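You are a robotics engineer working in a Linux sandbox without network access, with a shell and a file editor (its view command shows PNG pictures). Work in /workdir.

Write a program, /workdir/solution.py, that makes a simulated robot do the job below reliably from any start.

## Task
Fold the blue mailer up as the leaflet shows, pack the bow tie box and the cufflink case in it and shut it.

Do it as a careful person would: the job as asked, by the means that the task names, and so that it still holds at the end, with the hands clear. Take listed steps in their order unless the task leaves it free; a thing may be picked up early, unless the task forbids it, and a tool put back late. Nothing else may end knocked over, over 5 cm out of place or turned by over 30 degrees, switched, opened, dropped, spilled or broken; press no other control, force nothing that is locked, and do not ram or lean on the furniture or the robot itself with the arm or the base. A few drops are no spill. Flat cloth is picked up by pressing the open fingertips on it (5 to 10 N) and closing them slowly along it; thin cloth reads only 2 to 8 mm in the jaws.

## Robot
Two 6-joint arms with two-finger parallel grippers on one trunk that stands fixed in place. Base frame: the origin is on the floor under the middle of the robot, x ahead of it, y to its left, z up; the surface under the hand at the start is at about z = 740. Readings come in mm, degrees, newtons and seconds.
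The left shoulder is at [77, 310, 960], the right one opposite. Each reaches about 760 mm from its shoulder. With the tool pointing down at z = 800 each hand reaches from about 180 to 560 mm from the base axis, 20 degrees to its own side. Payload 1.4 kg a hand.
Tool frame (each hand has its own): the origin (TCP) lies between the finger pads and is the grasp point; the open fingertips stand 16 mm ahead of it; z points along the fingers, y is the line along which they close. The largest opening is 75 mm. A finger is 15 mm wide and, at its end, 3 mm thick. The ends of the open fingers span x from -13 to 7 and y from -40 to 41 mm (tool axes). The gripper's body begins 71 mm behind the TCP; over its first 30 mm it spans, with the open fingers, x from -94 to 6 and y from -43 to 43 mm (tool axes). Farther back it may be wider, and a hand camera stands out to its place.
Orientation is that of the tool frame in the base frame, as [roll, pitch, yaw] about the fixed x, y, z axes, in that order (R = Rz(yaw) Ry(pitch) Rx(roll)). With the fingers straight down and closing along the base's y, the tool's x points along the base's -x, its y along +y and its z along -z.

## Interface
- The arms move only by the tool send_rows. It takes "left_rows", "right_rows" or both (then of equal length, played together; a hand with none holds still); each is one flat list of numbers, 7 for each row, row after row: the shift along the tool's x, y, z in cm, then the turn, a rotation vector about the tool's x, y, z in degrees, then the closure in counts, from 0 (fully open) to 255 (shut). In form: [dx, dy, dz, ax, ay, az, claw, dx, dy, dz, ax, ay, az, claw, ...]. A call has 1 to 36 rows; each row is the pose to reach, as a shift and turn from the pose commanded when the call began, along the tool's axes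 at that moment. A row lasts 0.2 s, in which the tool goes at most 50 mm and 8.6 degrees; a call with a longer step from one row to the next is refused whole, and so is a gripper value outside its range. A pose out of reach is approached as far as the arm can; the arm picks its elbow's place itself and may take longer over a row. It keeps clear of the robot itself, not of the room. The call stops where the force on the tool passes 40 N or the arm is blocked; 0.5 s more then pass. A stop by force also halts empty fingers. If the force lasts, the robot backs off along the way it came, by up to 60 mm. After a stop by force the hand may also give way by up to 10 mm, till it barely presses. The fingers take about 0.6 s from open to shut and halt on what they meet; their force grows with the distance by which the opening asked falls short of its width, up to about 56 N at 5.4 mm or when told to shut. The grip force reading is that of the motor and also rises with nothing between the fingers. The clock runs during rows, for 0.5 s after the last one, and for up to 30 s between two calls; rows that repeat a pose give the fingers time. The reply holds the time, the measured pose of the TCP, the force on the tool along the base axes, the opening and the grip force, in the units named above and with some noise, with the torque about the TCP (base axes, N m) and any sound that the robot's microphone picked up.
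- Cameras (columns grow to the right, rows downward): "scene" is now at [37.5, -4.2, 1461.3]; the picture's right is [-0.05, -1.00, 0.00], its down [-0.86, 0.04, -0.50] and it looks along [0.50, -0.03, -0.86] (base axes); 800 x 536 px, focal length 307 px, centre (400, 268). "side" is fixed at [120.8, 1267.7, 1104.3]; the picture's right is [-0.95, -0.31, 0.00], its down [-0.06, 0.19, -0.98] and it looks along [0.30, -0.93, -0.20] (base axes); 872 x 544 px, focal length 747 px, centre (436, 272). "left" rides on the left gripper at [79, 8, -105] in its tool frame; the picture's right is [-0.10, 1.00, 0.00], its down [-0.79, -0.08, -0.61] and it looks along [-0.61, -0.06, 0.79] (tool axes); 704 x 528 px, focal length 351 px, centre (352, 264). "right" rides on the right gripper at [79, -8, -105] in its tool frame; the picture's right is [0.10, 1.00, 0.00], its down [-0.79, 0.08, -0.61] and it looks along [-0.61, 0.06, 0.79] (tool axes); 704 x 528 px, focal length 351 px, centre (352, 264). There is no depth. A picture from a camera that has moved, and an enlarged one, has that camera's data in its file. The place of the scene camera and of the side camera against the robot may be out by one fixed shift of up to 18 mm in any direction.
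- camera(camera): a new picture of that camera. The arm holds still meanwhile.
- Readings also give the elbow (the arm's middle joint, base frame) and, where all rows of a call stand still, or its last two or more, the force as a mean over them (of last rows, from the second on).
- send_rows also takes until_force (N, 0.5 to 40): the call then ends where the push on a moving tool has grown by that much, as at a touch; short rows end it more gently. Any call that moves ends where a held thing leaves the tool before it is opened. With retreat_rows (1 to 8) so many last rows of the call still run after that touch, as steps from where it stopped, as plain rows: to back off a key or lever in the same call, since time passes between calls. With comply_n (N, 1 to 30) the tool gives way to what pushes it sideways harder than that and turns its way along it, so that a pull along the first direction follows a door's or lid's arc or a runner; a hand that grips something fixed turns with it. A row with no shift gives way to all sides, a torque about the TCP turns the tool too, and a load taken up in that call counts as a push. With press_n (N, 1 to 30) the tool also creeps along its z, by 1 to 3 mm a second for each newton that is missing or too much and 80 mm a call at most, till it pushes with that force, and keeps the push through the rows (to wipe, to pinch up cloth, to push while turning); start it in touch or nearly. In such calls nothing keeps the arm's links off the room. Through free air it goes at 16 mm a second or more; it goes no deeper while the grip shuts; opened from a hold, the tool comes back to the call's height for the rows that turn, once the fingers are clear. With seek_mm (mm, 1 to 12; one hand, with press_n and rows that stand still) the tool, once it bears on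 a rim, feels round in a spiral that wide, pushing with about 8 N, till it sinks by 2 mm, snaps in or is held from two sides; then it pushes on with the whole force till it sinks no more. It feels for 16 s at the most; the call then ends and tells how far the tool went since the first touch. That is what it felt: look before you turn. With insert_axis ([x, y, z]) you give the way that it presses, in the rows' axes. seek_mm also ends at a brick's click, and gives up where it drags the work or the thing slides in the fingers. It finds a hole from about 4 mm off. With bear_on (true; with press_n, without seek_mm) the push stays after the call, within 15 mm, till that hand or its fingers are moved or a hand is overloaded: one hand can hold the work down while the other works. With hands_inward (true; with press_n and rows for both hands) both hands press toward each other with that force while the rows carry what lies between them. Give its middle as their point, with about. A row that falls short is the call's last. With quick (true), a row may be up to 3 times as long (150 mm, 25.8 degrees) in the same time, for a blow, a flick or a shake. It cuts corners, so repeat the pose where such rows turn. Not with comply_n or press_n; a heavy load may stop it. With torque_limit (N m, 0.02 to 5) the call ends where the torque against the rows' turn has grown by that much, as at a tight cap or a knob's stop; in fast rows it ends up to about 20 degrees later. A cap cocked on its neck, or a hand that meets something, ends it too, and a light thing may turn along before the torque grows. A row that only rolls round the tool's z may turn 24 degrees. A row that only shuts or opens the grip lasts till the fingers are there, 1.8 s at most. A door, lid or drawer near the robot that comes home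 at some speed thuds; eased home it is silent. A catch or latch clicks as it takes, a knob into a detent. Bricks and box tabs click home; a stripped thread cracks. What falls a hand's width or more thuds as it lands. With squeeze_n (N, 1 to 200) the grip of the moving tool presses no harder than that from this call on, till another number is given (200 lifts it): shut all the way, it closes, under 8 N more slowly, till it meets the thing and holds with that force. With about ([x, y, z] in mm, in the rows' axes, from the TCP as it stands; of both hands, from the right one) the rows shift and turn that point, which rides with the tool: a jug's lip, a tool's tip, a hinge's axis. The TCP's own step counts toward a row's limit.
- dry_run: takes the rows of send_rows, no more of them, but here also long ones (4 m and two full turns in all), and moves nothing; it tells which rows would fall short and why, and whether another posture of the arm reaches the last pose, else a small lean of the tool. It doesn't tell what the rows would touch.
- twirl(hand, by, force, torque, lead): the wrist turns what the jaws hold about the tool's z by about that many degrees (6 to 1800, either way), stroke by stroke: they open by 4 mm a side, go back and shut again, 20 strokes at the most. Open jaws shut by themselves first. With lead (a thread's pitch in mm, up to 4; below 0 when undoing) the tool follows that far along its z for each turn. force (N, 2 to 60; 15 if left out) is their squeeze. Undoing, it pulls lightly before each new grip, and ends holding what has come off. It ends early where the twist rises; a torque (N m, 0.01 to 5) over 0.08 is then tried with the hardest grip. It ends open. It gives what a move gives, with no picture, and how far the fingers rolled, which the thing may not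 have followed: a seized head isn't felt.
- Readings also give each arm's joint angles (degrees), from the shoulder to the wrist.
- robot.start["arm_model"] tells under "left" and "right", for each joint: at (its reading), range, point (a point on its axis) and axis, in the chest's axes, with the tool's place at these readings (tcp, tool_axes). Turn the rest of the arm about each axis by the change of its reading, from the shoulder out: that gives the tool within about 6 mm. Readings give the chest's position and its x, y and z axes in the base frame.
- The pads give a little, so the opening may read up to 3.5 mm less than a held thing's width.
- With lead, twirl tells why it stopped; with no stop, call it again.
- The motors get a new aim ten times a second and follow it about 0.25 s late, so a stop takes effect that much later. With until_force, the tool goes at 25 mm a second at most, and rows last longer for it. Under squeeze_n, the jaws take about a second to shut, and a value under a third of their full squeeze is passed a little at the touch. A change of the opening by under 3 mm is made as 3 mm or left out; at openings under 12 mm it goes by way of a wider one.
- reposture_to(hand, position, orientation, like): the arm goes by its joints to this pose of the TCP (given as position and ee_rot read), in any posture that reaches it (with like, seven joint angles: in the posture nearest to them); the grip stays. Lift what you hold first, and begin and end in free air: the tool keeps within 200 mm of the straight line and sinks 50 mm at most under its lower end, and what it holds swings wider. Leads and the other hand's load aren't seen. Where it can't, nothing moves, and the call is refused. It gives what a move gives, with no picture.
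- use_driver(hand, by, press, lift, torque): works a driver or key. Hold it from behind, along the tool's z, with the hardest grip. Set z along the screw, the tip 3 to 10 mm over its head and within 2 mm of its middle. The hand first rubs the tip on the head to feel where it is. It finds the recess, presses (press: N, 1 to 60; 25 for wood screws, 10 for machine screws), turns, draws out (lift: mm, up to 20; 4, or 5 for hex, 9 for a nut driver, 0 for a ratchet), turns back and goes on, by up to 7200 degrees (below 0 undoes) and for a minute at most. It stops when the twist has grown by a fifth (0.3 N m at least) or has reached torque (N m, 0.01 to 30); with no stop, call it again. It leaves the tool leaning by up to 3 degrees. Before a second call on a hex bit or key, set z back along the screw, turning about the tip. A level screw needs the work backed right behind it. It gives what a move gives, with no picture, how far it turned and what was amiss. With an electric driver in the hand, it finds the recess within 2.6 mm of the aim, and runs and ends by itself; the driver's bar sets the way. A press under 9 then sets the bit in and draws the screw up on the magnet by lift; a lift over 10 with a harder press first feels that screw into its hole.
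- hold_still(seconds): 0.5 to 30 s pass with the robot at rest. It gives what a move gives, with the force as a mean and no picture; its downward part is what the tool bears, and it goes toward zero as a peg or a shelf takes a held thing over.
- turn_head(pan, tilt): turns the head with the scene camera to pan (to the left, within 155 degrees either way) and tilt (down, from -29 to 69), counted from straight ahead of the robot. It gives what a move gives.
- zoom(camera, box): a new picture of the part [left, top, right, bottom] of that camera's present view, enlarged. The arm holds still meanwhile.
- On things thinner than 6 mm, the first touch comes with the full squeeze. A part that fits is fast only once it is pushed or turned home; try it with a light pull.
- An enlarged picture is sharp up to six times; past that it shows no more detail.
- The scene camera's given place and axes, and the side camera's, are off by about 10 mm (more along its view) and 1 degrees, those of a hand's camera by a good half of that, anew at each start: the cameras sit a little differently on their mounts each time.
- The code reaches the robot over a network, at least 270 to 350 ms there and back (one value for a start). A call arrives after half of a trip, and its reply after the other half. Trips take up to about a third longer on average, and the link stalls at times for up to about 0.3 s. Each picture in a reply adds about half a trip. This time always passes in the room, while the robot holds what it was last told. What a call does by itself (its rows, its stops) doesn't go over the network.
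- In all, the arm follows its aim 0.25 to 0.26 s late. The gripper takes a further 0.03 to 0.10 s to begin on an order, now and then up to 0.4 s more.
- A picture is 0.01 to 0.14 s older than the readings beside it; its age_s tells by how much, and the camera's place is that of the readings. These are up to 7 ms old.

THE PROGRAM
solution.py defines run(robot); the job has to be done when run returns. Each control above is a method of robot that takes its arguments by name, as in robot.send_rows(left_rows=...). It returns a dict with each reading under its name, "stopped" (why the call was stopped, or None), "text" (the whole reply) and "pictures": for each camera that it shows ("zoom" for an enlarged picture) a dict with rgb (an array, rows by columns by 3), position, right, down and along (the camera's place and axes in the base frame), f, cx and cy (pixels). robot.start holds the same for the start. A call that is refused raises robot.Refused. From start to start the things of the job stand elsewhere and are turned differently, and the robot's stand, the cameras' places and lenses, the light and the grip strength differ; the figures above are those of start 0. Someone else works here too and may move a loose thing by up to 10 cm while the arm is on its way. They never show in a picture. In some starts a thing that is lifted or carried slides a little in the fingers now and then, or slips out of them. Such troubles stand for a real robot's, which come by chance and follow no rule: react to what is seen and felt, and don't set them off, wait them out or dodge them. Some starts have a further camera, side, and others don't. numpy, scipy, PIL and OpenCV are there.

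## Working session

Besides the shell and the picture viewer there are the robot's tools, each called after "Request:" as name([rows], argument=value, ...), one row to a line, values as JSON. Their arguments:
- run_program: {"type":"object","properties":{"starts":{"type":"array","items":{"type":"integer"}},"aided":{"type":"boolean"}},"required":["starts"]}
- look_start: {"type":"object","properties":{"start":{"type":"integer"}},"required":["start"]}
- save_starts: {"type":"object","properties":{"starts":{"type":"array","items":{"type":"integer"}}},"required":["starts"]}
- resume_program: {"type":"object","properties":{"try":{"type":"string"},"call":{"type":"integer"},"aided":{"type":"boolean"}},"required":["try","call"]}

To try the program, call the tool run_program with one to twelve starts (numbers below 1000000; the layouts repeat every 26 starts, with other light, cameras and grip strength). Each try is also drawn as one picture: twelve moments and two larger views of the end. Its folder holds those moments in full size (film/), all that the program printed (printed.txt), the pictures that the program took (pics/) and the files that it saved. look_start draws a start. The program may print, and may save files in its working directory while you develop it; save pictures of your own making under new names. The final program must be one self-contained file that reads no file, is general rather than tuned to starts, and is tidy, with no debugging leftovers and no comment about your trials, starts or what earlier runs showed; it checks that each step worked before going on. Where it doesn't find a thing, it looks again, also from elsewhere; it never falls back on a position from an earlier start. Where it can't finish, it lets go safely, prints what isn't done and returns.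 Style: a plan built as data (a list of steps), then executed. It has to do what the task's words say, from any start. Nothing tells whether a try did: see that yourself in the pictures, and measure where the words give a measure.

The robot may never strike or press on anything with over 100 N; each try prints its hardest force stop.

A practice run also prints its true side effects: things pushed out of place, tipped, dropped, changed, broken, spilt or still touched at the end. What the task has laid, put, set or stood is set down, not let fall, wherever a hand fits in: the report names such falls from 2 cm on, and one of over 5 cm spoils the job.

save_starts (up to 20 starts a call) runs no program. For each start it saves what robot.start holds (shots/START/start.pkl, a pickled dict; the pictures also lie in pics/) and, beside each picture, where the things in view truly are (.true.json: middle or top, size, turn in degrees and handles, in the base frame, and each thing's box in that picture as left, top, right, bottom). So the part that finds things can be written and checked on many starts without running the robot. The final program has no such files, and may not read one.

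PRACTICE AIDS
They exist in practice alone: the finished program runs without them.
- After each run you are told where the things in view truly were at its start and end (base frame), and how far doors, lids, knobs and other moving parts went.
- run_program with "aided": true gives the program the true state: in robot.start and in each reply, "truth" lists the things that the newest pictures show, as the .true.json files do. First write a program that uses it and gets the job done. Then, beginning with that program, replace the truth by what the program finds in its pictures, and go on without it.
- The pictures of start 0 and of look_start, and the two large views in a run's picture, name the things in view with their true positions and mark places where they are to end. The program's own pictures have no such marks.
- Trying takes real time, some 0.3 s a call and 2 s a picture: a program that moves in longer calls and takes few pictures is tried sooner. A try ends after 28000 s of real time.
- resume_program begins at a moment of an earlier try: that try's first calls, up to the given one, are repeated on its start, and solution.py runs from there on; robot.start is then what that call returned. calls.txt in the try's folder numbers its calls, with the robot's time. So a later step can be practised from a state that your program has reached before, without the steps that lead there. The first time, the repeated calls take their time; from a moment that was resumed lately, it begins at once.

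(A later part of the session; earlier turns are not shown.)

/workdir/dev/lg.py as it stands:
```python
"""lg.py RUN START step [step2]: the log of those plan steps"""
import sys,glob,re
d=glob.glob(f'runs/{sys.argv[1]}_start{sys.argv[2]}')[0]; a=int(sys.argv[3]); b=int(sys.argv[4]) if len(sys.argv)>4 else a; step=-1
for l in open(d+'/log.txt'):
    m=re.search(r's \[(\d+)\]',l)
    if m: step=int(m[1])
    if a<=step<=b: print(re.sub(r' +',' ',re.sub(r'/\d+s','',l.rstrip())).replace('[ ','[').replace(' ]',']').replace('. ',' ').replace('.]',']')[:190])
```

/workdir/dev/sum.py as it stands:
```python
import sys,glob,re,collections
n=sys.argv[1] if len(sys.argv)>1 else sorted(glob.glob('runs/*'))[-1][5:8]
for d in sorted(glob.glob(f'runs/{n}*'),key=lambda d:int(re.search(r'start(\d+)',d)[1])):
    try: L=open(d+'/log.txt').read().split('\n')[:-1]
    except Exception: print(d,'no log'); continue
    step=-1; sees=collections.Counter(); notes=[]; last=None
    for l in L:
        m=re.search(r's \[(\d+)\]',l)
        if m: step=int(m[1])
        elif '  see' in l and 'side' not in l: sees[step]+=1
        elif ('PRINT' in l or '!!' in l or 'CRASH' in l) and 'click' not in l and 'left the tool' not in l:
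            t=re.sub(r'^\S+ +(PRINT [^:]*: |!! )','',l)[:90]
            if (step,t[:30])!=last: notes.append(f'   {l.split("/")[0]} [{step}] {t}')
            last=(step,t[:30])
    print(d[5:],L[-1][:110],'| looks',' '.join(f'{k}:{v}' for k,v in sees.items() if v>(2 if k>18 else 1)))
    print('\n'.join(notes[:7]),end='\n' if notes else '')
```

Request:
run_program(starts=[0,3,10,12,19,24], aided=true)

```text
start 0: the program ran to its end; ended at 557 s after 227 calls; force stops 0; side effects: none; picture: runs/060_start0/film.png
truly, at the start (base frame, mm): blue mailer middle [479.0, -92.0, 741.0], turned -23.0 degrees; bow tie box middle [473.0, 455.0, 749.0], turned -57.0 degrees; blue mailer inside top [481.0, -89.0, 743.0], turned -23.0 degrees; cufflink case middle [477.0, -418.0, 751.0], turned -136.0 degrees; blue mailer left front ear middle [332.0, -129.0, 741.0], turned to -0.0 degrees (shut 90.0, open 0.0); blue mailer front wall middle [443.0, -177.0, 741.0], turned to 0.0 degrees (shut 90.0, open 0.0); blue mailer left outer wall middle [358.0, -41.0, 741.0], turned to -0.0 degrees (shut 90.0, open 0.0); blue mailer left wall top middle [324.0, -26.0, 741.0], turned to -0.0 degrees (shut 90.0, open 0.0); blue mailer left inner wall middle [290.0, -12.0, 741.0], turned to -0.0 degrees (shut 90.0, open 0.0); blue mailer right front ear middle [555.0, -224.0, 741.0], turned to -0.0 degrees (shut 90.0, open 0.0); blue mailer left back ear middle [403.0, 39.0, 741.0], turned to 0.0 degrees (shut 90.0, open 0.0); blue mailer back wall middle [515.0, -7.0, 741.0], turned to -0.0 degrees (shut 90.0, open 0.0); blue mailer right outer wall middle [601.0, -144.0, 741.0], turned to -0.0 degrees (shut 90.0, open 0.0); blue mailer right wall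 top middle [635.0, -158.0, 741.0], turned to 0.0 degrees (shut 90.0, open 0.0); blue mailer right back ear middle [626.0, -56.0, 741.0], turned to 0.0 degrees (shut 90.0, open 0.0); blue mailer right inner wall middle [668.0, -173.0, 741.0], turned to 0.0 degrees (shut 90.0, open 0.0)
truly, at the end (base frame, mm): blue mailer middle [452.0, 5.0, 741.0], turned -90.0 degrees; bow tie box middle [473.0, 455.0, 749.0], turned -57.0 degrees; blue mailer inside top [456.0, 5.0, 743.0], turned -90.0 degrees; cufflink case middle [384.0, -466.0, 751.0], turned -90.0 degrees; blue mailer right inner wall middle [452.0, -200.0, 742.0], turned to 0.2 degrees (shut 90.0, open 0.0); blue mailer right wall top middle [452.0, -164.0, 742.0], turned to 0.3 degrees (shut 90.0, open 0.0); blue mailer right outer wall middle [452.0, -127.0, 742.0], turned to 0.3 degrees (shut 90.0, open 0.0); blue mailer right front ear middle [418.0, -88.0, 775.0], turned to 94.8 degrees (shut 90.0, open 0.0); blue mailer right lid wing middle [515.0, -107.0, 866.0], turned to 0.1 degrees (shut 90.0, open 0.0); blue mailer left front ear middle [419.0, 100.0, 775.0], turned to 89.5 degrees (shut 90.0, open 0.0); blue mailer left wall top middle [453.0, 100.0, 809.0], turned to 81.8 degrees (shut 90.0, open 0.0); blue mailer left lid wing middle [515.0, 117.0, 866.0], turned to -0.1 degrees (shut 90.0, open 0.0); blue mailer left outer wall middle [453.0, 104.0, 775.0], turned to 89.6 degrees (shut 90.0, open 0.0)
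truly, parts that move: blue mailer left front ear turns from 90 (shut) to 0 (open) degrees: -0 at the start, -7.5 to 161.8 on the way, 89.5 at the end; blue mailer front wall turns from 90 (shut) to 0 (open) degrees: 0 at the start, 0 to 140 on the way, 87.8 at the end; blue mailer left outer wall turns from 90 (shut) to 0 (open) degrees: -0 at the start, -0 to 90.4 on the way, 89.6 at the end; blue mailer left wall top turns from 90 (shut) to 0 (open) degrees: -0 at the start, -0.1 to 98.3 on the way, 81.8 at the end; blue mailer left inner wall turns from 90 (shut) to 0 (open) degrees: -0 at the start, -0 to 105.3 on the way, 97.6 at the end; blue mailer right front ear turns from 90 (shut) to 0 (open) degrees: -0 at the start, -7.5 to 158.8 on the way, 94.8 at the end; blue mailer left back ear turns from 90 (shut) to 0 (open) degrees: 0 at the start, -33 to 149.1 on the way, 89.5 at the end; blue mailer back wall turns from 90 (shut) to 0 (open) degrees: -0 at the start, -0 to 148.2 on the way, 88.3 at the end

start 3: the program ran to its end; ended at 744 s after 304 calls; force stops 0; side effects: none; picture: runs/060_start3/film.png
truly, at the start (base frame, mm): blue mailer middle [467.0, 150.0, 741.0], turned -163.0 degrees; bow tie box middle [541.0, 377.0, 749.0], turned -59.0 degrees; blue mailer inside top [468.0, 146.0, 743.0], turned -163.0 degrees; cufflink case middle [519.0, -406.0, 751.0], turned -173.0 degrees; blue mailer front wall middle [440.0, 238.0, 741.0], turned to 0.0 degrees (shut 90.0, open 0.0); blue mailer right front ear middle [324.0, 202.0, 741.0], turned to -0.0 degrees (shut 90.0, open 0.0); blue mailer right lid wing middle [413.0, -58.0, 741.0], turned to 0.0 degrees (shut 90.0, open 0.0)
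truly, at the end (base frame, mm): blue mailer middle [432.0, 20.0, 741.0], turned -83.0 degrees; bow tie box middle [376.0, 467.0, 749.0], turned 90.0 degrees; blue mailer inside top [436.0, 21.0, 743.0], turned -83.0 degrees; cufflink case middle [385.0, -463.0, 751.0], turned -89.0 degrees; blue mailer right inner wall middle [453.0, -164.0, 804.0], turned to 0.2 degrees (shut 90.0, open 0.0); blue mailer right wall top middle [450.0, -135.0, 782.0], turned to 0.3 degrees (shut 90.0, open 0.0); blue mailer left lid wing middle [483.0, 139.0, 866.0], turned to -0.2 degrees (shut 90.0, open 0.0); blue mailer left wall top middle [421.0, 115.0, 809.0], turned to 80.6 degrees (shut 90.0, open 0.0); blue mailer left front ear middle [388.0, 111.0, 775.0], turned to 89.5 degrees (shut 90.0, open 0.0); blue mailer left outer wall middle [421.0, 118.0, 775.0], turned to 89.6 degrees (shut 90.0, open 0.0); blue mailer left inner wall middle [422.0, 111.0, 777.0], turned to 98.8 degrees (shut 90.0, open 0.0); blue mailer right outer wall middle [447.0, -105.0, 761.0], turned to 35.4 degrees (shut 90.0, open 0.0); blue mailer left back ear middle [455.0, 118.0, 774.0], turned to 89.5 degrees (shut 90.0, open 0.0); blue mailer right front ear middle [409.0, -76.0, 775.0], turned to 93.7 degrees (shut 90.0, open 0.0)
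truly, parts that move: blue mailer front wall turns from 90 (shut) to 0 (open) degrees: 0 at the start, 0 to 141 on the way, 87.6 at the end; blue mailer right front ear turns from 90 (shut) to 0 (open) degrees: -0 at the start, -9.6 to 156.8 on the way, 93.7 at the end; blue mailer right lid wing turns from 90 (shut) to 0 (open) degrees: 0 at the start, 0 to 1.3 on the way, 1.3 at the end; blue mailer left front ear turns from 90 (shut) to 0 (open) degrees: -0 at the start, -9.6 to 161.2 on the way, 89.5 at the end; blue mailer right outer wall turns from 90 (shut) to 0 (open) degrees: -0 at the start, -0 to 87.7 on the way, 35.4 at the end; blue mailer right wall top turns from 90 (shut) to 0 (open) degrees: -0 at the start, -0.7 to 14.9 on the way, 0.3 at the end; blue mailer right inner wall turns from 90 (shut) to 0 (open) degrees: -0 at the start, -2.1 to 13.7 on the way, 0.2 at the end; blue mailer left outer wall turns from 90 (shut) to 0 (open) degrees: -0 at the start, -0 to 90.4 on the way, 89.6 at the end

start 10: the program ran to its end; ended at 878 s after 360 calls; force stops 1, the hardest at 40 N; side effects: none; picture: runs/060_start10/film.png
truly, at the start (base frame, mm): blue mailer middle [552.0, 69.0, 741.0], turned 31.0 degrees; bow tie box middle [589.0, 399.0, 749.0], turned 170.0 degrees; blue mailer inside top [550.0, 73.0, 743.0], turned 31.0 degrees; cufflink case middle [520.0, -401.0, 751.0], turned 176.0 degrees; blue mailer left lid wing middle [361.0, 168.0, 741.0], turned to 0.0 degrees (shut 90.0, open 0.0); blue mailer left back ear middle [401.0, 84.0, 741.0], turned to 0.0 degrees (shut 90.0, open 0.0); blue mailer lid middle [457.0, 226.0, 741.0], turned to -0.0 degrees (shut 90.0, open 0.0); blue mailer back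 wall middle [504.0, 148.0, 741.0], turned to -0.0 degrees (shut 90.0, open 0.0); blue mailer tuck flap middle [411.0, 300.0, 741.0], turned to -0.0 degrees (shut 90.0, open 0.0); blue mailer left outer wall middle [440.0, 0.0, 741.0], turned to -0.0 degrees (shut 90.0, open 0.0); blue mailer left wall top middle [408.0, -19.0, 741.0], turned to -0.0 degrees (shut 90.0, open 0.0); blue mailer left inner wall middle [377.0, -38.0, 741.0], turned to -0.0 degrees (shut 90.0, open 0.0); blue mailer right lid wing middle [552.0, 284.0, 741.0], turned to 0.0 degrees (shut 90.0, open 0.0); blue mailer right back ear middle [608.0, 210.0, 741.0], turned to 0.0 degrees (shut 90.0, open 0.0); blue mailer left front ear middle [496.0, -72.0, 741.0], turned to -0.0 degrees (shut 90.0, open 0.0); blue mailer front wall middle [600.0, -9.0, 741.0], turned to 0.0 degrees (shut 90.0, open 0.0)
truly, at the end (base frame, mm): blue mailer middle [407.0, 12.0, 741.0], turned -85.0 degrees; bow tie box middle [421.0, 468.0, 749.0], turned 121.0 degrees; blue mailer inside top [411.0, 12.0, 743.0], turned -85.0 degrees; cufflink case middle [434.0, -466.0, 751.0], turned -88.0 degrees; blue mailer right inner wall middle [425.0, -192.0, 742.0], turned to -0.4 degrees (shut 90.0, open 0.0); blue mailer right wall top middle [421.0, -156.0, 742.0], turned to -0.3 degrees (shut 90.0, open 0.0); blue mailer left lid wing middle [459.0, 129.0, 866.0], turned to 0.3 degrees (shut 90.0, open 0.0); blue mailer left wall top middle [399.0, 107.0, 809.0], turned to 85.1 degrees (shut 90.0, open 0.0); blue mailer left front ear middle [366.0, 104.0, 774.0], turned to 89.5 degrees (shut 90.0, open 0.0); blue mailer left outer wall middle [398.0, 110.0, 775.0], turned to 89.6 degrees (shut 90.0, open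 0.0); blue mailer right outer wall middle [418.0, -119.0, 742.0], turned to 0.3 degrees (shut 90.0, open 0.0); blue mailer left inner wall middle [399.0, 103.0, 776.0], turned to 94.2 degrees (shut 90.0, open 0.0); blue mailer right front ear middle [383.0, -86.0, 774.0], turned to 89.2 degrees (shut 90.0, open 0.0); blue mailer left back ear middle [431.0, 110.0, 774.0], turned to 89.5 degrees (shut 90.0, open 0.0); blue mailer right lid wing middle [478.0, -94.0, 866.0], turned to 1.3 degrees (shut 90.0, open 0.0)
truly, parts that move: blue mailer left lid wing turns from 90 (shut) to 0 (open) degrees: 0 at the start, 0 to 0.3 on the way, 0.3 at the end; blue mailer left back ear turns from 90 (shut) to 0 (open) degrees: 0 at the start, -49.1 to 147.6 on the way, 89.5 at the end; blue mailer lid turns from 90 (shut) to 0 (open) degrees: -0 at the start, -16.6 to 1 on the way, -3.2 at the end; blue mailer back wall turns from 90 (shut) to 0 (open) degrees: -0 at the start, -0 to 152.3 on the way, 90 at the end; blue mailer tuck flap turns from 90 (shut) to 0 (open) degrees: -0 at the start, -0 to 18.5 on the way, 16.3 at the end; blue mailer left outer wall turns from 90 (shut) to 0 (open) degrees: -0 at the start, -1.3 to 90.4 on the way, 89.6 at the end; blue mailer left wall top turns from 90 (shut) to 0 (open) degrees: -0 at the start, -0 to 98.9 on the way, 85.1 at the end; blue mailer left inner wall turns from 90 (shut) to 0 (open) degrees: -0 at the start, -0 to 109.8 on the way, 94.2 at the end

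start 12: the program ran to its end; ended at 777 s after 320 calls; force stops 0; side effects: none; picture: runs/060_start12/film.png
truly, at the start (base frame, mm): blue mailer middle [329.0, 11.0, 741.0], turned -82.0 degrees; bow tie box middle [335.0, 408.0, 749.0], turned -90.0 degrees; blue mailer inside top [333.0, 12.0, 743.0], turned -82.0 degrees; cufflink case middle [321.0, -333.0, 751.0], turned -99.0 degrees; blue mailer right outer wall middle [347.0, -119.0, 741.0], turned to -0.0 degrees (shut 90.0, open 0.0); blue mailer right wall top middle [352.0, -156.0, 741.0], turned to 0.0 degrees (shut 90.0, open 0.0); blue mailer right front ear middle [255.0, -121.0, 741.0], turned to -0.0 degrees (shut 90.0, open 0.0); blue mailer right inner wall middle [357.0, -192.0, 741.0], turned to 0.0 degrees (shut 90.0, open 0.0); blue mailer right back ear middle [436.0, -96.0, 741.0], turned to 0.0 degrees (shut 90.0, open 0.0); blue mailer front wall middle [237.0, -1.0, 741.0], turned to 0.0 degrees (shut 90.0, open 0.0); blue mailer back wall middle [420.0, 24.0, 741.0], turned to -0.0 degrees (shut 90.0, open 0.0); blue mailer left outer wall middle [310.0, 142.0, 741.0], turned to -0.0 degrees (shut 90.0, open 0.0); blue mailer left wall top middle [305.0, 179.0, 741.0], turned to 0.0 degrees (shut 90.0, open 0.0); blue mailer left inner wall middle [300.0, 215.0, 741.0], turned to 0.0 degrees (shut 90.0, open 0.0); blue mailer left front ear middle [222.0, 119.0, 741.0], turned to -0.0 degrees (shut 90.0, open 0.0); blue mailer left back ear middle [402.0, 144.0, 741.0], turned to 0.0 degrees (shut 90.0, open 0.0)
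truly, at the end (base frame, mm): blue mailer middle [412.0, 12.0, 741.0], turned -88.0 degrees; bow tie box middle [284.0, 452.0, 749.0], turned -89.0 degrees; blue mailer inside top [416.0, 12.0, 743.0], turned -88.0 degrees; cufflink case middle [380.0, -459.0, 751.0], turned -89.0 degrees; blue mailer right inner wall middle [418.0, -193.0, 742.0], turned to 0.5 degrees (shut 90.0, open 0.0); blue mailer right wall top middle [417.0, -157.0, 742.0], turned to 0.7 degrees (shut 90.0, open 0.0); blue mailer right outer wall middle [416.0, -120.0, 742.0], turned to 0.0 degrees (shut 90.0, open 0.0); blue mailer left lid wing middle [471.0, 126.0, 866.0], turned to 0.0 degrees (shut 90.0, open 0.0); blue mailer left wall top middle [409.0, 107.0, 809.0], turned to 80.3 degrees (shut 90.0, open 0.0); blue mailer right lid wing middle [478.0, -98.0, 866.0], turned to 0.1 degrees (shut 90.0, open 0.0); blue mailer left front ear middle [375.0, 106.0, 775.0], turned to 89.5 degrees (shut 90.0, open 0.0); blue mailer right front ear middle [381.0, -82.0, 775.0], turned to 93.6 degrees (shut 90.0, open 0.0); blue mailer left outer wall middle [409.0, 111.0, 775.0], turned to 89.6 degrees (shut 90.0, open 0.0); blue mailer left inner wall middle [409.0, 103.0, 777.0], turned to 99.0 degrees (shut 90.0, open 0.0); blue mailer right back ear middle [448.0, -86.0, 774.0], turned to 80.9 degrees (shut 90.0, open 0.0); blue mailer left back ear middle [442.0, 108.0, 774.0], turned to 89.5 degrees (shut 90.0, open 0.0)
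truly, parts that move: blue mailer right outer wall turns from 90 (shut) to 0 (open) degrees: -0 at the start, -0 to 4.4 on the way, 0 at the end; blue mailer right wall top turns from 90 (shut) to 0 (open) degrees: 0 at the start, 0 to 0.7 on the way, 0.7 at the end; blue mailer right front ear turns from 90 (shut) to 0 (open) degrees: -0 at the start, -8.8 to 156.9 on the way, 93.6 at the end; blue mailer right inner wall turns from 90 (shut) to 0 (open) degrees: 0 at the start, 0 to 0.5 on the way, 0.5 at the end; blue mailer right back ear turns from 90 (shut) to 0 (open) degrees: 0 at the start, -48.7 to 152.1 on the way, 80.9 at the end; blue mailer front wall turns from 90 (shut) to 0 (open) degrees: 0 at the start, 0 to 140.6 on the way, 88 at the end; blue mailer back wall turns from 90 (shut) to 0 (open) degrees: -0 at the start, -0.1 to 152.2 on the way, 89.1 at the end; blue mailer left outer wall turns from 90 (shut) to 0 (open) degrees: -0 at the start, -0 to 90.4 on the way, 89.6 at the end

start 19: the program ran to its end; ended at 122 s after 92 calls; force stops 0; side effects: none; picture: runs/060_start19/film.png
truly, at the start (base frame, mm): blue mailer middle [511.0, 108.0, 741.0], turned 140.0 degrees; bow tie box middle [606.0, 332.0, 749.0], turned 113.0 degrees; blue mailer inside top [509.0, 105.0, 743.0], turned 140.0 degrees; cufflink case middle [457.0, -252.0, 751.0], turned -84.0 degrees; blue mailer right inner wall middle [353.0, 239.0, 741.0], turned to 0.0 degrees (shut 90.0, open 0.0); blue mailer right wall top middle [381.0, 216.0, 741.0], turned to 0.0 degrees (shut 90.0, open 0.0); blue mailer right outer wall middle [410.0, 192.0, 741.0], turned to -0.0 degrees (shut 90.0, open 0.0); blue mailer right back ear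 middle [360.0, 115.0, 741.0], turned to 0.0 degrees (shut 90.0, open 0.0); blue mailer right front ear middle [476.0, 256.0, 741.0], turned to -0.0 degrees (shut 90.0, open 0.0); blue mailer tuck flap middle [339.0, -100.0, 741.0], turned to -0.0 degrees (shut 90.0, open 0.0); blue mailer right lid wing middle [308.0, 38.0, 741.0], turned to 0.0 degrees (shut 90.0, open 0.0); blue mailer lid middle [395.0, -33.0, 741.0], turned to -0.0 degrees (shut 90.0, open 0.0); blue mailer back wall middle [452.0, 37.0, 741.0], turned to -0.0 degrees (shut 90.0, open 0.0); blue mailer left lid wing middle [481.0, -105.0, 741.0], turned to 0.0 degrees (shut 90.0, open 0.0); blue mailer front wall middle [570.0, 179.0, 741.0], turned to 0.0 degrees (shut 90.0, open 0.0); blue mailer left back ear middle [547.0, -39.0, 741.0], turned to 0.0 degrees (shut 90.0, open 0.0)
truly, at the end (base frame, mm): blue mailer middle [511.0, 108.0, 741.0], turned 140.0 degrees; bow tie box middle [645.0, 279.0, 749.0], turned 113.0 degrees; blue mailer inside top [509.0, 105.0, 743.0], turned 140.0 degrees; cufflink case middle [457.0, -252.0, 751.0], turned -84.0 degrees; blue mailer right inner wall middle [353.0, 239.0, 741.0], turned to 0.0 degrees (shut 90.0, open 0.0); blue mailer right wall top middle [381.0, 216.0, 741.0], turned to 0.0 degrees (shut 90.0, open 0.0); blue mailer right front ear middle [476.0, 256.0, 741.0], turned to -0.0 degrees (shut 90.0, open 0.0); blue mailer right outer wall middle [410.0, 192.0, 741.0], turned to -0.0 degrees (shut 90.0, open 0.0); blue mailer right back ear middle [360.0, 115.0, 741.0], turned to 0.0 degrees (shut 90.0, open 0.0); blue mailer tuck flap middle [339.0, -100.0, 741.0], turned to -0.0 degrees (shut 90.0, open 0.0)
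truly, parts that move: blue mailer right inner wall turns from 90 (shut) to 0 (open) degrees: 0 at the start, 0 to 0 on the way, 0 at the end; blue mailer right wall top turns from 90 (shut) to 0 (open) degrees: 0 at the start, 0 to 0 on the way, 0 at the end; blue mailer right outer wall turns from 90 (shut) to 0 (open) degrees: -0 at the start, -0 to -0 on the way, -0 at the end; blue mailer right back ear turns from 90 (shut) to 0 (open) degrees: 0 at the start, 0 to 0 on the way, 0 at the end; blue mailer right front ear turns from 90 (shut) to 0 (open) degrees: -0 at the start, -0 to -0 on the way, -0 at the end; blue mailer tuck flap turns from 90 (shut) to 0 (open) degrees: -0 at the start, -0 to -0 on the way, -0 at the end; blue mailer right lid wing turns from 90 (shut) to 0 (open) degrees: 0 at the start, 0 to 0 on the way, 0 at the end; blue mailer lid turns from 90 (shut) to 0 (open) degrees: -0 at the start, -0 to -0 on the way, -0 at the end

start 24: the program ran to its end; ended at 663 s after 289 calls; force stops 0; side effects: none; picture: runs/060_start24/film.png
truly, at the start (base frame, mm): blue mailer middle [423.0, 53.0, 741.0], turned -34.0 degrees; bow tie box middle [315.0, 457.0, 749.0], turned 155.0 degrees; blue mailer inside top [426.0, 57.0, 743.0], turned -34.0 degrees; cufflink case middle [309.0, -130.0, 751.0], turned 96.0 degrees; blue mailer left back ear middle [375.0, 197.0, 741.0], turned to 0.0 degrees (shut 90.0, open 0.0); blue mailer left inner wall middle [254.0, 169.0, 741.0], turned to 0.0 degrees (shut 90.0, open 0.0); blue mailer left wall top middle [284.0, 149.0, 741.0], turned to 0.0 degrees (shut 90.0, open 0.0); blue mailer left front ear middle [272.0, 47.0, 741.0], turned to -0.0 degrees (shut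 90.0, open 0.0); blue mailer left outer wall middle [314.0, 128.0, 741.0], turned to -0.0 degrees (shut 90.0, open 0.0); blue mailer front wall middle [371.0, -23.0, 741.0], turned to 0.0 degrees (shut 90.0, open 0.0); blue mailer left lid wing middle [435.0, 268.0, 741.0], turned to 0.0 degrees (shut 90.0, open 0.0); blue mailer back wall middle [476.0, 130.0, 741.0], turned to -0.0 degrees (shut 90.0, open 0.0); blue mailer right front ear middle [472.0, -91.0, 741.0], turned to -0.0 degrees (shut 90.0, open 0.0); blue mailer lid middle [527.0, 204.0, 741.0], turned to -0.0 degrees (shut 90.0, open 0.0); blue mailer right outer wall middle [532.0, -21.0, 741.0], turned to -0.0 degrees (shut 90.0, open 0.0); blue mailer tuck flap middle [576.0, 276.0, 741.0], turned to -0.0 degrees (shut 90.0, open 0.0)
truly, at the end (base frame, mm): blue mailer middle [413.0, 25.0, 741.0], turned -95.0 degrees; bow tie box middle [315.0, 457.0, 749.0], turned 155.0 degrees; blue mailer inside top [417.0, 25.0, 743.0], turned -95.0 degrees; cufflink case middle [364.0, -461.0, 751.0], turned 92.0 degrees; blue mailer right inner wall middle [393.0, -179.0, 744.0], turned to 1.2 degrees (shut 90.0, open 0.0); blue mailer left wall top middle [426.0, 164.0, 797.0], turned to 50.6 degrees (shut 90.0, open 0.0); blue mailer right wall top middle [397.0, -143.0, 742.0], turned to 1.1 degrees (shut 90.0, open 0.0); blue mailer left inner wall middle [423.0, 132.0, 810.0], turned to 61.6 degrees (shut 90.0, open 0.0); blue mailer left front ear middle [384.0, 125.0, 777.0], turned to 86.7 degrees (shut 90.0, open 0.0); blue mailer left outer wall middle [424.0, 144.0, 768.0], turned to 51.3 degrees (shut 90.0, open 0.0); blue mailer right outer wall middle [400.0, -106.0, 742.0], turned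 to 0.4 degrees (shut 90.0, open 0.0); blue mailer left lid wing middle [503.0, 129.0, 864.0], turned to 0.2 degrees (shut 90.0, open 0.0)
truly, parts that move: blue mailer left back ear turns from 90 (shut) to 0 (open) degrees: 0 at the start, -52 to 148.6 on the way, 86.8 at the end; blue mailer left inner wall turns from 90 (shut) to 0 (open) degrees: 0 at the start, 0 to 115.3 on the way, 61.6 at the end; blue mailer left wall top turns from 90 (shut) to 0 (open) degrees: 0 at the start, -0.1 to 98.1 on the way, 50.6 at the end; blue mailer left front ear turns from 90 (shut) to 0 (open) degrees: -0 at the start, -10.1 to 161.5 on the way, 86.7 at the end; blue mailer left outer wall turns from 90 (shut) to 0 (open) degrees: -0 at the start, -0 to 90.4 on the way, 51.3 at the end; blue mailer front wall turns from 90 (shut) to 0 (open) degrees: 0 at the start, 0 to 141.2 on the way, 80.8 at the end; blue mailer left lid wing turns from 90 (shut) to 0 (open) degrees: 0 at the start, 0 to 0.2 on the way, 0.2 at the end; blue mailer back wall turns from 90 (shut) to 0 (open) degrees: -0 at the start, -0 to 153.1 on the way, 80.8 at the end
```

```bash
cd /workdir; python3 dev/sum.py 060; python3 dev/lg.py 060 0 13 15; python3 dev/lg.py 060 19 3 | head -12
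```

```text
060_start0 227/556s FAILED 15 | looks 10:2 15:6
060_start3 304/743s FAILED 15 | looks 3:2 10:2 15:5
   39 [3] the bow tie box is no longer where it was
060_start10 360/877s FAILED 15 | looks 5:2 10:2 13:3 14:2 15:5
   88 [6] stopped in row 12 (right hand): the force on the tool passed its limit at 40 N (the readin
   88 [6] a move was stopped: stopped in row 12 (right hand): the force on the tool passed its limit
060_start12 320/776s FAILED 15 | looks 5:2 6:2 10:2 15:10
   35 [3] the bow tie box is no longer where it was
060_start19 92/121s FAILED 3 | looks 3:4
   39 [3] the bow tie box is no longer where it was
   54 [3] the bow tie box is not in view
   62 [3] the bow tie box is out of reach
060_start24 289/660s FAILED 14 | looks 4:2 5:2 10:2 13:4 14:7
   44 [4] the cufflink case is not between the fingers
153 [13] roll the left side wall in
157  r[52.2 -63.1 31.2] F[-0 1 18] w2.3 F=87 B=70 M[443 -1 742] y-90 t0
161  l[-87.9 63.7 44.7] F[-1 7 -2] w0.0 F=91 B=92 M[443 -1 746] y-90 t4
162  l[-179.4 76.8 63.1] F[4 -9 4] w0.0 F=87 B=89 M[443 0 742] y-90 t0
166  r[55.7 -60.3 38.9] F[-3 3 -0] w2.3 F=87 B=89 M[443 -1 749] y-90 t4
167  l[-221.5 -8.2 6] F[-5 3 -1] w0.0 F=87 B=88 M[445 -4 749] y-90 t4
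168  r[56.6 -63.6 31.3] F[5 -2 15] w2.3 li=4 F=87 lt=4 lo=7 B=88 M[444 -6 742] y-91 t0
169  l[-88.7 -11 71.7] F[-5 -5 3] w70.5 lt=79 li=11 lo=90 F=88 M[444 -6 741] y-91 t0
171  l[-91.5 -11.2 15.7] F[2 0 3] w43.8 lo=89 li=63 lt=98 F=88 B=88 M[444 -6 741] y-91 t0
172 !! stopped in row 4 (left hand): the held thing left the tool; the commanded pose is now the measured one
173  l[-92.8 -10.1 21.4] F[3 4 -3] w15.9 lo=90 li=105 lt=70 F=88 B=88 M[443 -4 742] y-90 t0
174  l[-93.5 -11 21.9] F[2 2 -2] w9.0 lo=90 li=101 lt=80 F=88 B=87 M[443 -4 742] y-90 t0
175 !! heard: click, click
175  l[-94.6 -15.3 6.8] F[1 1 3] w9.9 lo=90 li=99 lt=82 F=88 B=88 M[443 -3 742] y-90 t0
176  l[-134.6 -10.7 113.5] F[3 5 -2] w29.9 F=88 lt=82 lo=90 li=98 B=88 M[443 -4 742] y-90 t0
177  r[58.8 -40.4 154.6] F[-2 1 -2] w40.3 lt=82 lo=90 li=98 F=88 M[452 5 741] y-90 t0
179 see 0.93 [439.7 4.5 -89.9] err [-12.3 -0.5 0.1] t0 B=88/? lo=89/90 lt=87/82 li=93/?
179 [14] click the left tabs home
179 [15] roll the right side wall in
183  r[-21.1 -37.3 82.2] F[1 0 1] w0.0 F=88 B=88 M[452 5 741] y-90 t0
184  r[-13.1 -53.2 76.5] F[-2 4 -0] w0.0 F=88 B=88 M[452 5 741] y-90 t0
185  r[1.6 -62.4 166.1] F[-3 2 -0] w40.0 F=88 B=88 M[452 5 741] y-90 t0
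187 see 0.93 [439.7 4.4 -89.9] err [-12.3 -0.6 0.1] t0 B=88/?
191  r[-19.7 -39.9 81.7] F[-0 0 1] w0.0 F=88 B=88 M[452 5 741] y-90 t0
192  r[-11.6 -55.2 76.4] F[-4 5 -0] w0.0 F=88 B=88 M[452 5 741] y-90 t0
193  r[3.4 -64.6 165.8] F[-0 -1 -3] w40.0 F=88 B=88 M[452 5 741] y-90 t0
195 see 0.93 [439.7 4.5 -89.9] err [-12.3 -0.5 0.1] t0 B=88/?
199  r[-17.4 -42.1 80.7] F[0 -0 1] w0.0 F=88 B=88 M[452 5 741] y-90 t0
200  r[-10.3 -58.5 76.5] F[-2 3 -0] w0.0 F=88 B=88 M[452 5 741] y-90 t0
201  r[3.8 -67.1 165.6] F[-0 -0 -3] w40.0 F=88 B=88 M[452 5 741] y-90 t0
203 see 0.94 [439.7 4.4 -89.9] err [-12.3 -0.6 0.1] t0 B=88/?
207  r[-17.7 -43.8 82] F[1 0 3] w0.0 F=88 B=88 M[452 5 741] y-90 t0
208  r[-8.3 -59.7 75.1] F[-3 3 -1] w0.0 F=88 B=88 M[452 5 741] y-90 t0
209  r[5.2 -69.3 164.8] F[1 -1 -3] w40.0 F=88 B=88 M[452 5 741] y-90 t0
211 see 0.93 [439.7 4.4 -89.9] err [-12.3 -0.6 0.1] t0 B=88/?
215  r[-13.8 -47.2 79.9] F[4 -4 0] w0.0 F=88 B=88 M[452 5 741] y-90 t0
216  r[-7.4 -61.2 75.2] F[-3 4 -0] w0.0 F=88 B=88 M[452 5 741] y-90 t0
217  r[7.2 -69.9 164.5] F[-1 -0 -3] w40.0 F=88 B=88 M[452 5 741] y-90 t0
219 see 0.93 [439.7 4.4 -89.9] err [-12.3 -0.6 0.1] t0 B=88/?
223  r[-14.9 -47.8 80.7] F[-0 0 1] w0.0 F=88 B=88 M[452 5 741] y-90 t0
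224  r[-6.5 -62.5 75.6] F[-5 4 0] w0.0 F=88 B=88 M[452 5 741] y-90 t0
225  r[7.9 -70.7 166.2] F[1 -1 -3] w40.0 F=88 B=88 M[452 5 741] y-90 t0
227 see 0.93 [439.7 4.4 -89.9] err [-12.3 -0.6 0.1] t0 B=88/?
227 FAILED 15
35 [3] move the bow tie box out of the way
37 item bow 0.64 [593.1 323.8 113.3] err [-12.9 -8.2 0.3] z749 t0
39 item bow 0.49 [634.1 296.4 113.7] err [-10.9 17.4 0.7] z749 t0
39 PRINT move the bow tie box out of the way: the bow tie box is no longer where it was
40  l[73 -222.9 124.5] F[6 6 -1] w75.0 M[511 108 741] y140 t0 bow[645 279 749] y113 t0 cuf[457 -252 751] y-84 t0
41  r[-171.5 605.2 252.7] F[6 1 -3] w75.0 M[511 108 741] y140 t0 bow[645 279 749] y113 t0 cuf[457 -252 751] y-84 t0
42  l[433.4 -127.6 179.6] F[-0 -4 1] w75.0 M[511 108 741] y140 t0 bow[645 279 749] y113 t0 cuf[457 -252 751] y-84 t0
44  r[-177.6 612.7 180.3] F[-6 -2 1] w75.0 M[511 108 741] y140 t0 bow[645 279 749] y113 t0 cuf[457 -252 751] y-84 t0
47 see 0.94 [512.4 106.3 140.6] err [1.4 -1.7 0.6] t0 B=0/?
49 item bow 0.43 [637.1 273 114.5] err [-7.9 -6 1.5] z749 t0
51 item bow 0.43 [636.6 272.8 113.8] err [-8.4 -6.2 0.8] z749 t0
53 item bow 0.41 [637.6 273.2 116.5] err [-7.4 -5.8 3.5] z749 t0
```

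```bash
cd /workdir && sed -n 170,178p runs/060_start0/calls.txt | cut -c1-260; python3 dev/lg.py 060 3 3 4 | grep -v "^[0-9]*  [lr]\[" ; python3 dev/lg.py 060 12 3 4 | grep -v "^[0-9]*  [lr]\[";  python3 dev/lg.py 060 24 4 | cut -c1-150; python3 dev/vv.py 060_start19:37 060_start19:39 060_start19:49 060_start24:$(ls runs/060_start24/view_0[34]*.pkl | sed -n 3p | grep -o '[0-9]*.pkl' | cut -c1-3)
```

```text
170 418.0 s send_rows
171 424.9 s hold_still
172 426.7 s send_rows
173 427.8 s send_rows
174 430.1 s send_rows
175 432.5 s send_rows
176 434.9 s send_rows
177 437.4 s send_rows
178 441.3 s send_rows
35 [3] move the bow tie box out of the way
37 item bow 1.00 [541.4 370 119.8] err [0.4 -7 -1.2] z749 t0
39 item bow 0.69 [609.9 359.8 120.8] err [-1.1 -6.2 -1.2] z749 t0
39 PRINT move the bow tie box out of the way: the bow tie box is no longer where it was
47 see 1.00 [463.9 143.5 -163.8] err [-3.1 -6.5 -0.8] t0 B=0/?
49 item bow 1.00 [611.3 357.5 120.6] err [0.3 -8.5 -1.4] z749 t0
51 item bow 1.00 [611.2 360.2 120.7] err [0.2 -5.8 -1.3] z749 t0
61 see 1.00 [464 143.5 -163.8] err [-3 -6.5 -0.8] t0 B=-0/?
63 item bow 1.00 [378.1 462.6 89.7] err [2.1 -4.4 -0.3] z749 t0
63 [4] move the cufflink case out of the way
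65 item cuf 1.00 [510.8 -413.2 6.4] err [-8.2 -7.2 -0.6] z751 t0
67 item cuf 1.00 [514.6 -415.1 6.3] err [-4.4 -9.1 -0.7] z751 t0
77 see 1.00 [464 143.5 -163.8] err [-3 -6.5 -0.8] t0 B=0/?
79 item cuf 1.00 [376.8 -469.7 90.2] err [-8.2 -6.7 -0.8] z751 t0
31 [3] move the bow tie box out of the way
33 item bow 1.00 [341.8 402.3 89.7] err [6.8 -5.7 -0.3] z749 t0
35 item bow 0.81 [292.6 446.8 89.7] err [8.6 -5.2 -1.3] z749 t0
35 PRINT move the bow tie box out of the way: the bow tie box is no longer where it was
43 see 0.94 [329.9 6.7 -82.8] err [0.9 -4.3 -0.8] t0 B=0/?
45 item bow 1.00 [290.9 446.2 90.4] err [6.9 -5.8 -0.6] z749 t0
45 [4] move the cufflink case out of the way
47 item cuf 1.00 [318.6 -335.8 80.2] err [-2.4 -2.8 -0.8] z751 t0
49 item cuf 1.00 [314.1 -337.6 80.5] err [-6.9 -4.6 -0.5] z751 t0
59 see 0.94 [330 6.7 -82.8] err [1 -4.3 -0.8] t0 B=0/?
61 item cuf 1.00 [375 -461.8 89.7] err [-5 -2.8 -1.3] z751 t0
37 [4] move the cufflink case out of the way
39 item cuf 1.00 [322.6 -133.7 95.6] err [13.6 -3.7 -0.4] z751 t0
41 item cuf 1.00 [319.9 -135.5 95.5] err [10.9 -5.5 -0.5] z751 t0
42  r[8.1 -218 36.7] F[1 1 2] w64.0 M[423 53 741] y-34 t0 bow[315 457 749] y155 t0 cuf[368 -145 751] y94 t0
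43  r[11.3 -216.6 21.1] F[-1 -3 13] w63.7 M[423 53 741] y-34 t0 bow[315 457 749] y155 t0 cuf[371 -146 751] y94 t0
44  r[28.4 -203 20] F[-2 -1 18] w24.3 M[423 53 741] y-34 t0 bow[315 457 749] y155 t0 cuf[374 -146 751] y94 t2
44 PRINT move the cufflink case out of the way: the cufflink case is not between the fingers
45  l[-394.1 253.5 250.4] F[-1 -3 -4] w74.9 M[423 53 741] y-34 t0 bow[315 457 749] y155 t0 cuf[373 -145 751] y94 t0
46  r[7.8 -214.9 124.1] F[1 -2 -3] w0.0 M[423 53 741] y-34 t0 bow[315 457 749] y155 t0 cuf[373 -145 751] y94 t0
47  l[-395.6 251.1 180.2] F[2 3 2] w74.9 M[423 53 741] y-34 t0 bow[315 457 749] y155 t0 cuf[373 -145 751] y94 t0
49  r[160.1 -535.2 179.8] F[5 0 1] w0.0 M[423 53 741] y-34 t0 bow[315 457 749] y155 t0 cuf[373 -145 751] y94 t0
52 see 0.97 [438.5 47.9 -35.2] err [15.5 -5.1 -1.2] t0 B=0/?
54 item cuf 1.00 [385.6 -149.8 92.9] err [12.6 -4.8 -1.1] z751 t0
56 item cuf 1.00 [384 -151.9 92.1] err [11 -6.9 -1.9] z751 t0
57  r[69.3 -193.3 37.2] F[-0 0 2] w64.6 M[423 53 741] y-34 t0 bow[315 457 749] y155 t0 cuf[373 -145 751] y94 t0
58  r[70.6 -195 3.7] F[-0 0 3] w64.6 M[423 53 741] y-34 t0 bow[315 457 749] y155 t0 cuf[373 -145 751] y94 t0
59  r[70 -196.6 1.7] F[-0 1 1] w45.8 M[423 53 741] y-34 t0 bow[315 457 749] y155 t0 cuf[373 -145 751] y94 t0
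60  r[240.2 -462.2 37.5] F[-0 0 1] w45.8 M[423 53 741] y-34 t0 bow[315 457 749] y155 t0 cuf[363 -463 784] y91 t1
61  r[239.4 -461.2 28.6] F[0 -1 1] w45.8 M[423 53 741] y-34 t0 bow[315 457 749] y155 t0 cuf[362 -463 775] y91 t1
62  r[238.6 -459.7 4.4] F[-1 -1 5] w45.8 M[423 53 741] y-34 t0 bow[315 457 749] y155 t0 cuf[363 -461 751] y92 t0
63  r[237.7 -460.4 4.9] F[-2 -0 3] w51.8 M[423 53 741] y-34 t0 bow[315 457 749] y155 t0 cuf[363 -461 751] y92 t0
64  r[244 -459.6 92.5] F[-3 -0 -1] w51.8 M[423 53 741] y-34 t0 bow[315 457 749] y155 t0 cuf[364 -461 751] y92 t0
66 see 0.97 [438.5 47.9 -35.2] err [15.5 -5.1 -1.2] t0 B=0/?
68 item cuf 1.00 [373.1 -463.4 90.7] err [9.1 -2.4 -1.3] z751 t0
060_start19:37 0.64 [593.1 323.8 113.3]
060_start19:39 0.49 [634.1 296.4 113.7]
060_start19:49 0.58 [645.7 277.3 115.1]
060_start24:039 1.00 [ 322.6 -133.7   95.6]
```

View /workdir/view/s.png

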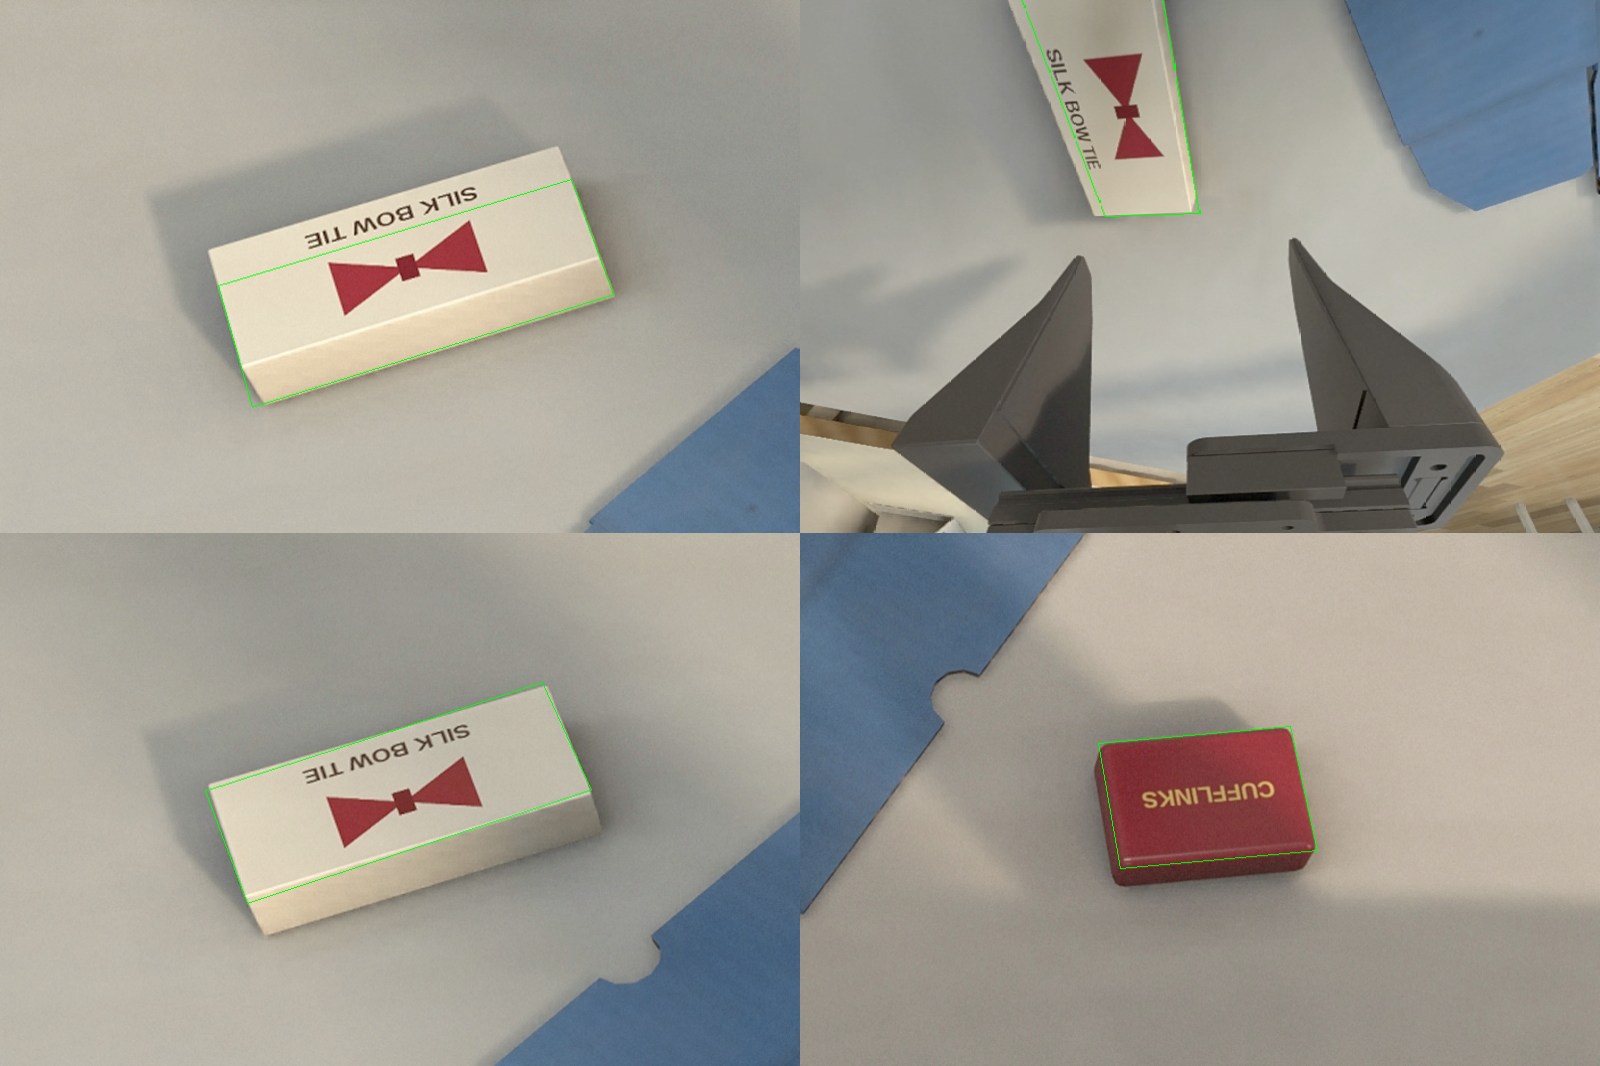

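```bash
cd /workdir && python3 dev/lg.py 060 24 9 14 | grep -v "F\[.*w0.0 F=.*lfe\|rfe" | cut -c1-140 | sed -n '6,62p'
```

```text
122 [10] turn the mailer to face the robot
126  r[-1.1 -59.2 35.7] F[1 0 5] w2.2 F=87 B=82 lbe=-27 rbe=-27 M[389 -82 741] y0 t0
127  r[-40.1 44.9 35] F[-2 -3 3] w2.2 F=87 B=78 lbe=-27 rbe=-27 M[408 -14 742] y-66 t0
128  r[-45 53.3 118.1] F[1 -1 -2] w40.3 F=84 B=78 T=16 lbe=-27 M[408 -13 741] y-67 t0
130 see 0.97 [423.1 -18.7 -67.5] err [15.1 -5.7 -0.5] t0 B=77/? F=83/?
134  r[0.4 -62.4 35] F[0 3 5] w2.2 F=87 B=78 rbe=-27 lbe=-27 M[410 -12 741] y-67 t0
135  r[-40.6 -49.9 35.6] F[3 -3 2] w2.2 F=87 B=78 rbe=-27 lbe=-27 M[410 7 741] y-89 t0
136  r[-34.7 -52.1 119.7] F[-2 1 -2] w40.3 F=84 B=78 T=16 rbe=-27 M[410 7 741] y-89 t0
138 see 0.99 [424.6 1.7 -89.5] err [14.6 -5.3 -0.5] t0 B=77/? F=84/?
138 [11] fold the left ears in
142  r[53.2 -62.4 33.5] F[3 -2 17] w2.2 F=87 B=78 lbe=-26 M[412 7 742] y-89 t0
147  l[-60.5 -39.5 22.3] F[-1 2 0] w0.0 lfe=162 F=87 lbe=-26 B=78 M[412 7 742] y-89 t0
153  l[-63.9 42.2 28.7] F[-2 -3 2] w0.0 lbe=149 F=87 lfe=97 B=78 M[413 7 742] y-90 t0
155  r[68.7 -59.9 117.2] F[-1 0 -3] w40.3 lfe=97 lbe=89 F=84 M[413 7 742] y-90 t0
157 see 0.97 [428.1 1.3 -90.4] err [15.1 -5.7 -0.4] t0 B=77/? F=84/? lfe=97/97 lbe=89/?
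157 [12] fold the right ears in
161  l[-51.8 -62.7 32.9] F[-4 -4 18] w2.2 F=87 B=78 rbe=-26 M[414 7 742] y-89 t0
176 [13] roll the left side wall in
180  r[53.2 -62.7 31.7] F[1 -0 18] w2.2 F=87 B=74 M[418 7 741] y-89 t0
184  l[-88.3 64.5 47.2] F[-1 5 -2] w0.0 F=90 B=92 M[417 7 745] y-89 t3
185  l[-178.1 79.2 65.4] F[3 -4 2] w0.0 F=87 B=91 M[418 7 742] y-89 t0
189  r[55.3 -60.9 38] F[-4 4 -2] w2.2 F=87 B=91 M[418 7 749] y-89 t5
190  l[-223.2 -5.8 7.6] F[-5 2 -2] w0.0 F=86 B=91 M[421 2 749] y-90 t4
191  r[57.9 -62.3 32] F[6 -1 17] w2.2 li=4 F=87 lt=4 lo=7 B=91 M[419 0 742] y-90 t0
192  l[-88.3 -10.5 73.8] F[-4 -2 3] w72.3 lt=77 li=12 lo=90 F=87 B=91 M[419 0 741] y-90 t0
194  l[-91.3 -10.7 17.8] F[2 0 2] w44.5 lo=89 li=64 lt=98 F=87 B=91 M[419 1 742] y-90 t0
195 !! stopped in row 4 (left hand): the held thing left the tool; the commanded pose is now the measured one
196  l[-91.1 -10.8 22.7] F[6 5 -3] w13.4 li=104 lo=90 lt=71 F=87 B=91 M[419 4 742] y-89 t0
197  l[-92.3 -11.2 22.5] F[2 2 0] w9.9 lo=90 li=110 lt=69 F=87 B=91 M[419 3 742] y-89 t0
198  l[-92.9 -11 20] F[-0 -2 9] w9.9 lo=90 li=110 lt=69 F=87 B=91 M[419 3 742] y-89 t0
199  l[-134.9 -10.7 114.4] F[3 3 0] w30.1 F=87 lt=69 lo=90 li=110 B=91 M[419 3 741] y-89 t0
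200  r[60.5 -42.2 153.2] F[-1 0 -2] w40.3 lt=69 li=110 lo=90 F=83 M[439 18 741] y-89 t0
202 see 0.88 [454.1 12 -90] err [15.1 -6 -1] t0 B=90/? lo=94/90 lt=0/69 li=0/? lfe!97/90
206  r[-18 -40.2 80.7] F[0 1 2] w0.0 F=83 lt=69 li=110 lo=90 B=91 M[439 18 741] y-89 t0
207  r[-3.4 -69.7 74.2] F[-5 7 -1] w0.0 F=83 lt=69 li=110 lo=90 B=91 M[439 18 741] y-89 t0
208  r[10 -75.8 163.6] F[-0 -1 -2] w40.0 F=83 lt=69 li=110 lo=90 B=91 M[439 18 741] y-89 t0
210 see 0.89 [454.3 12.1 -90] err [15.3 -5.9 -1] t0 B=90/? F=83/? lfe!97/90 lt!0/69
214  l[-1.6 -62.8 33.3] F[1 1 5] w2.2 F=87 li=110 lt=69 lo=90 B=90 M[440 19 741] y-89 t0
215  l[9.5 -83.3 34.3] F[3 6 1] w2.2 F=86 li=109 lt=69 lo=90 B=90 M[420 9 741] y-88 t0
216  l[3 -91.7 117.5] F[1 1 -3] w40.0 F=84 lt=69 li=109 lo=90 B=90 M[420 8 741] y-89 t0
218 see 0.87 [434.7 2.5 -89.2] err [14.7 -5.5 -0.2] t0 B=89/? F=84/? lfe!97/90 lt!0/69
222  r[54.7 -61.8 38.5] F[2 -3 2] w0.0 F=83 B=90 li=109 lt=69 M[416 7 742] y-90 t0
226  l[-102.6 -19.7 8.8] F[0 -1 1] w44.2 lo=90 li=109 lt=69 F=83 B=90 M[415 6 741] y-90 t0
227  l[-95.6 -13.1 21.3] F[2 3 -2] w14.4 li=109 lo=90 lt=69 F=83 B=90 M[415 7 741] y-90 t0
228  l[-96.4 -12.7 21.7] F[3 2 -0] w10.2 lo=90 li=110 lt=69 F=83 B=90 M[415 7 741] y-90 t0
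229  l[-96.5 -12.1 18] F[0 -2 9] w10.2 lo=90 li=110 lt=69 F=83 B=90 M[415 7 741] y-90 t0
230  l[-134 -11.3 114.3] F[3 3 -1] w30.1 F=83 lt=69 lo=90 li=110 B=90 M[415 7 741] y-90 t0
231  r[61.2 -48.2 156.2] F[-2 2 -2] w40.0 lt=69 lo=90 li=110 F=83 M[415 7 741] y-90 t0
233 see 0.86 [429.1 1.2 -91] err [14.1 -5.8 -1] t0 B=88/? lo=90/90 lt=42/69 li=85/? lfe!97/90
233 [14] click the left tabs home
237  l[-90.8 -30.7 82.1] F[2 3 -1] w0.0 lt=69 li=109 lo=90 M[415 7 741] y-90 t0
238  l[-90.6 17.4 79.9] F[0 -1 -2] w0.0 lt=69 li=109 lo=90 M[418 20 741] y-94 t0
239  l[-91 -30.3 128.8] F[2 5 0] w0.0 lt=69 li=109 lo=90 M[418 20 741] y-94 t0
241 see 0.78 [433.1 14.4 -94.8] err [15.1 -5.6 -0.8] t0 B=83/? lfe!97/90 lt!86/69 li!93/109
245  r[55.5 -63.8 35.2] F[0 1 4] w0.0 li=109 lt=69 M[412 19 741] y-96 t0
249  l[-84.9 1 43.3] F[2 -0 9] w19.5 lt=48 li=110 lo=89 M[418 12 741] y-97 t0
250  l[-86.3 0.5 42.9] F[1 0 10] w16.3 lt=49 li=115 lo=90 M[418 12 741] y-97 t0
```

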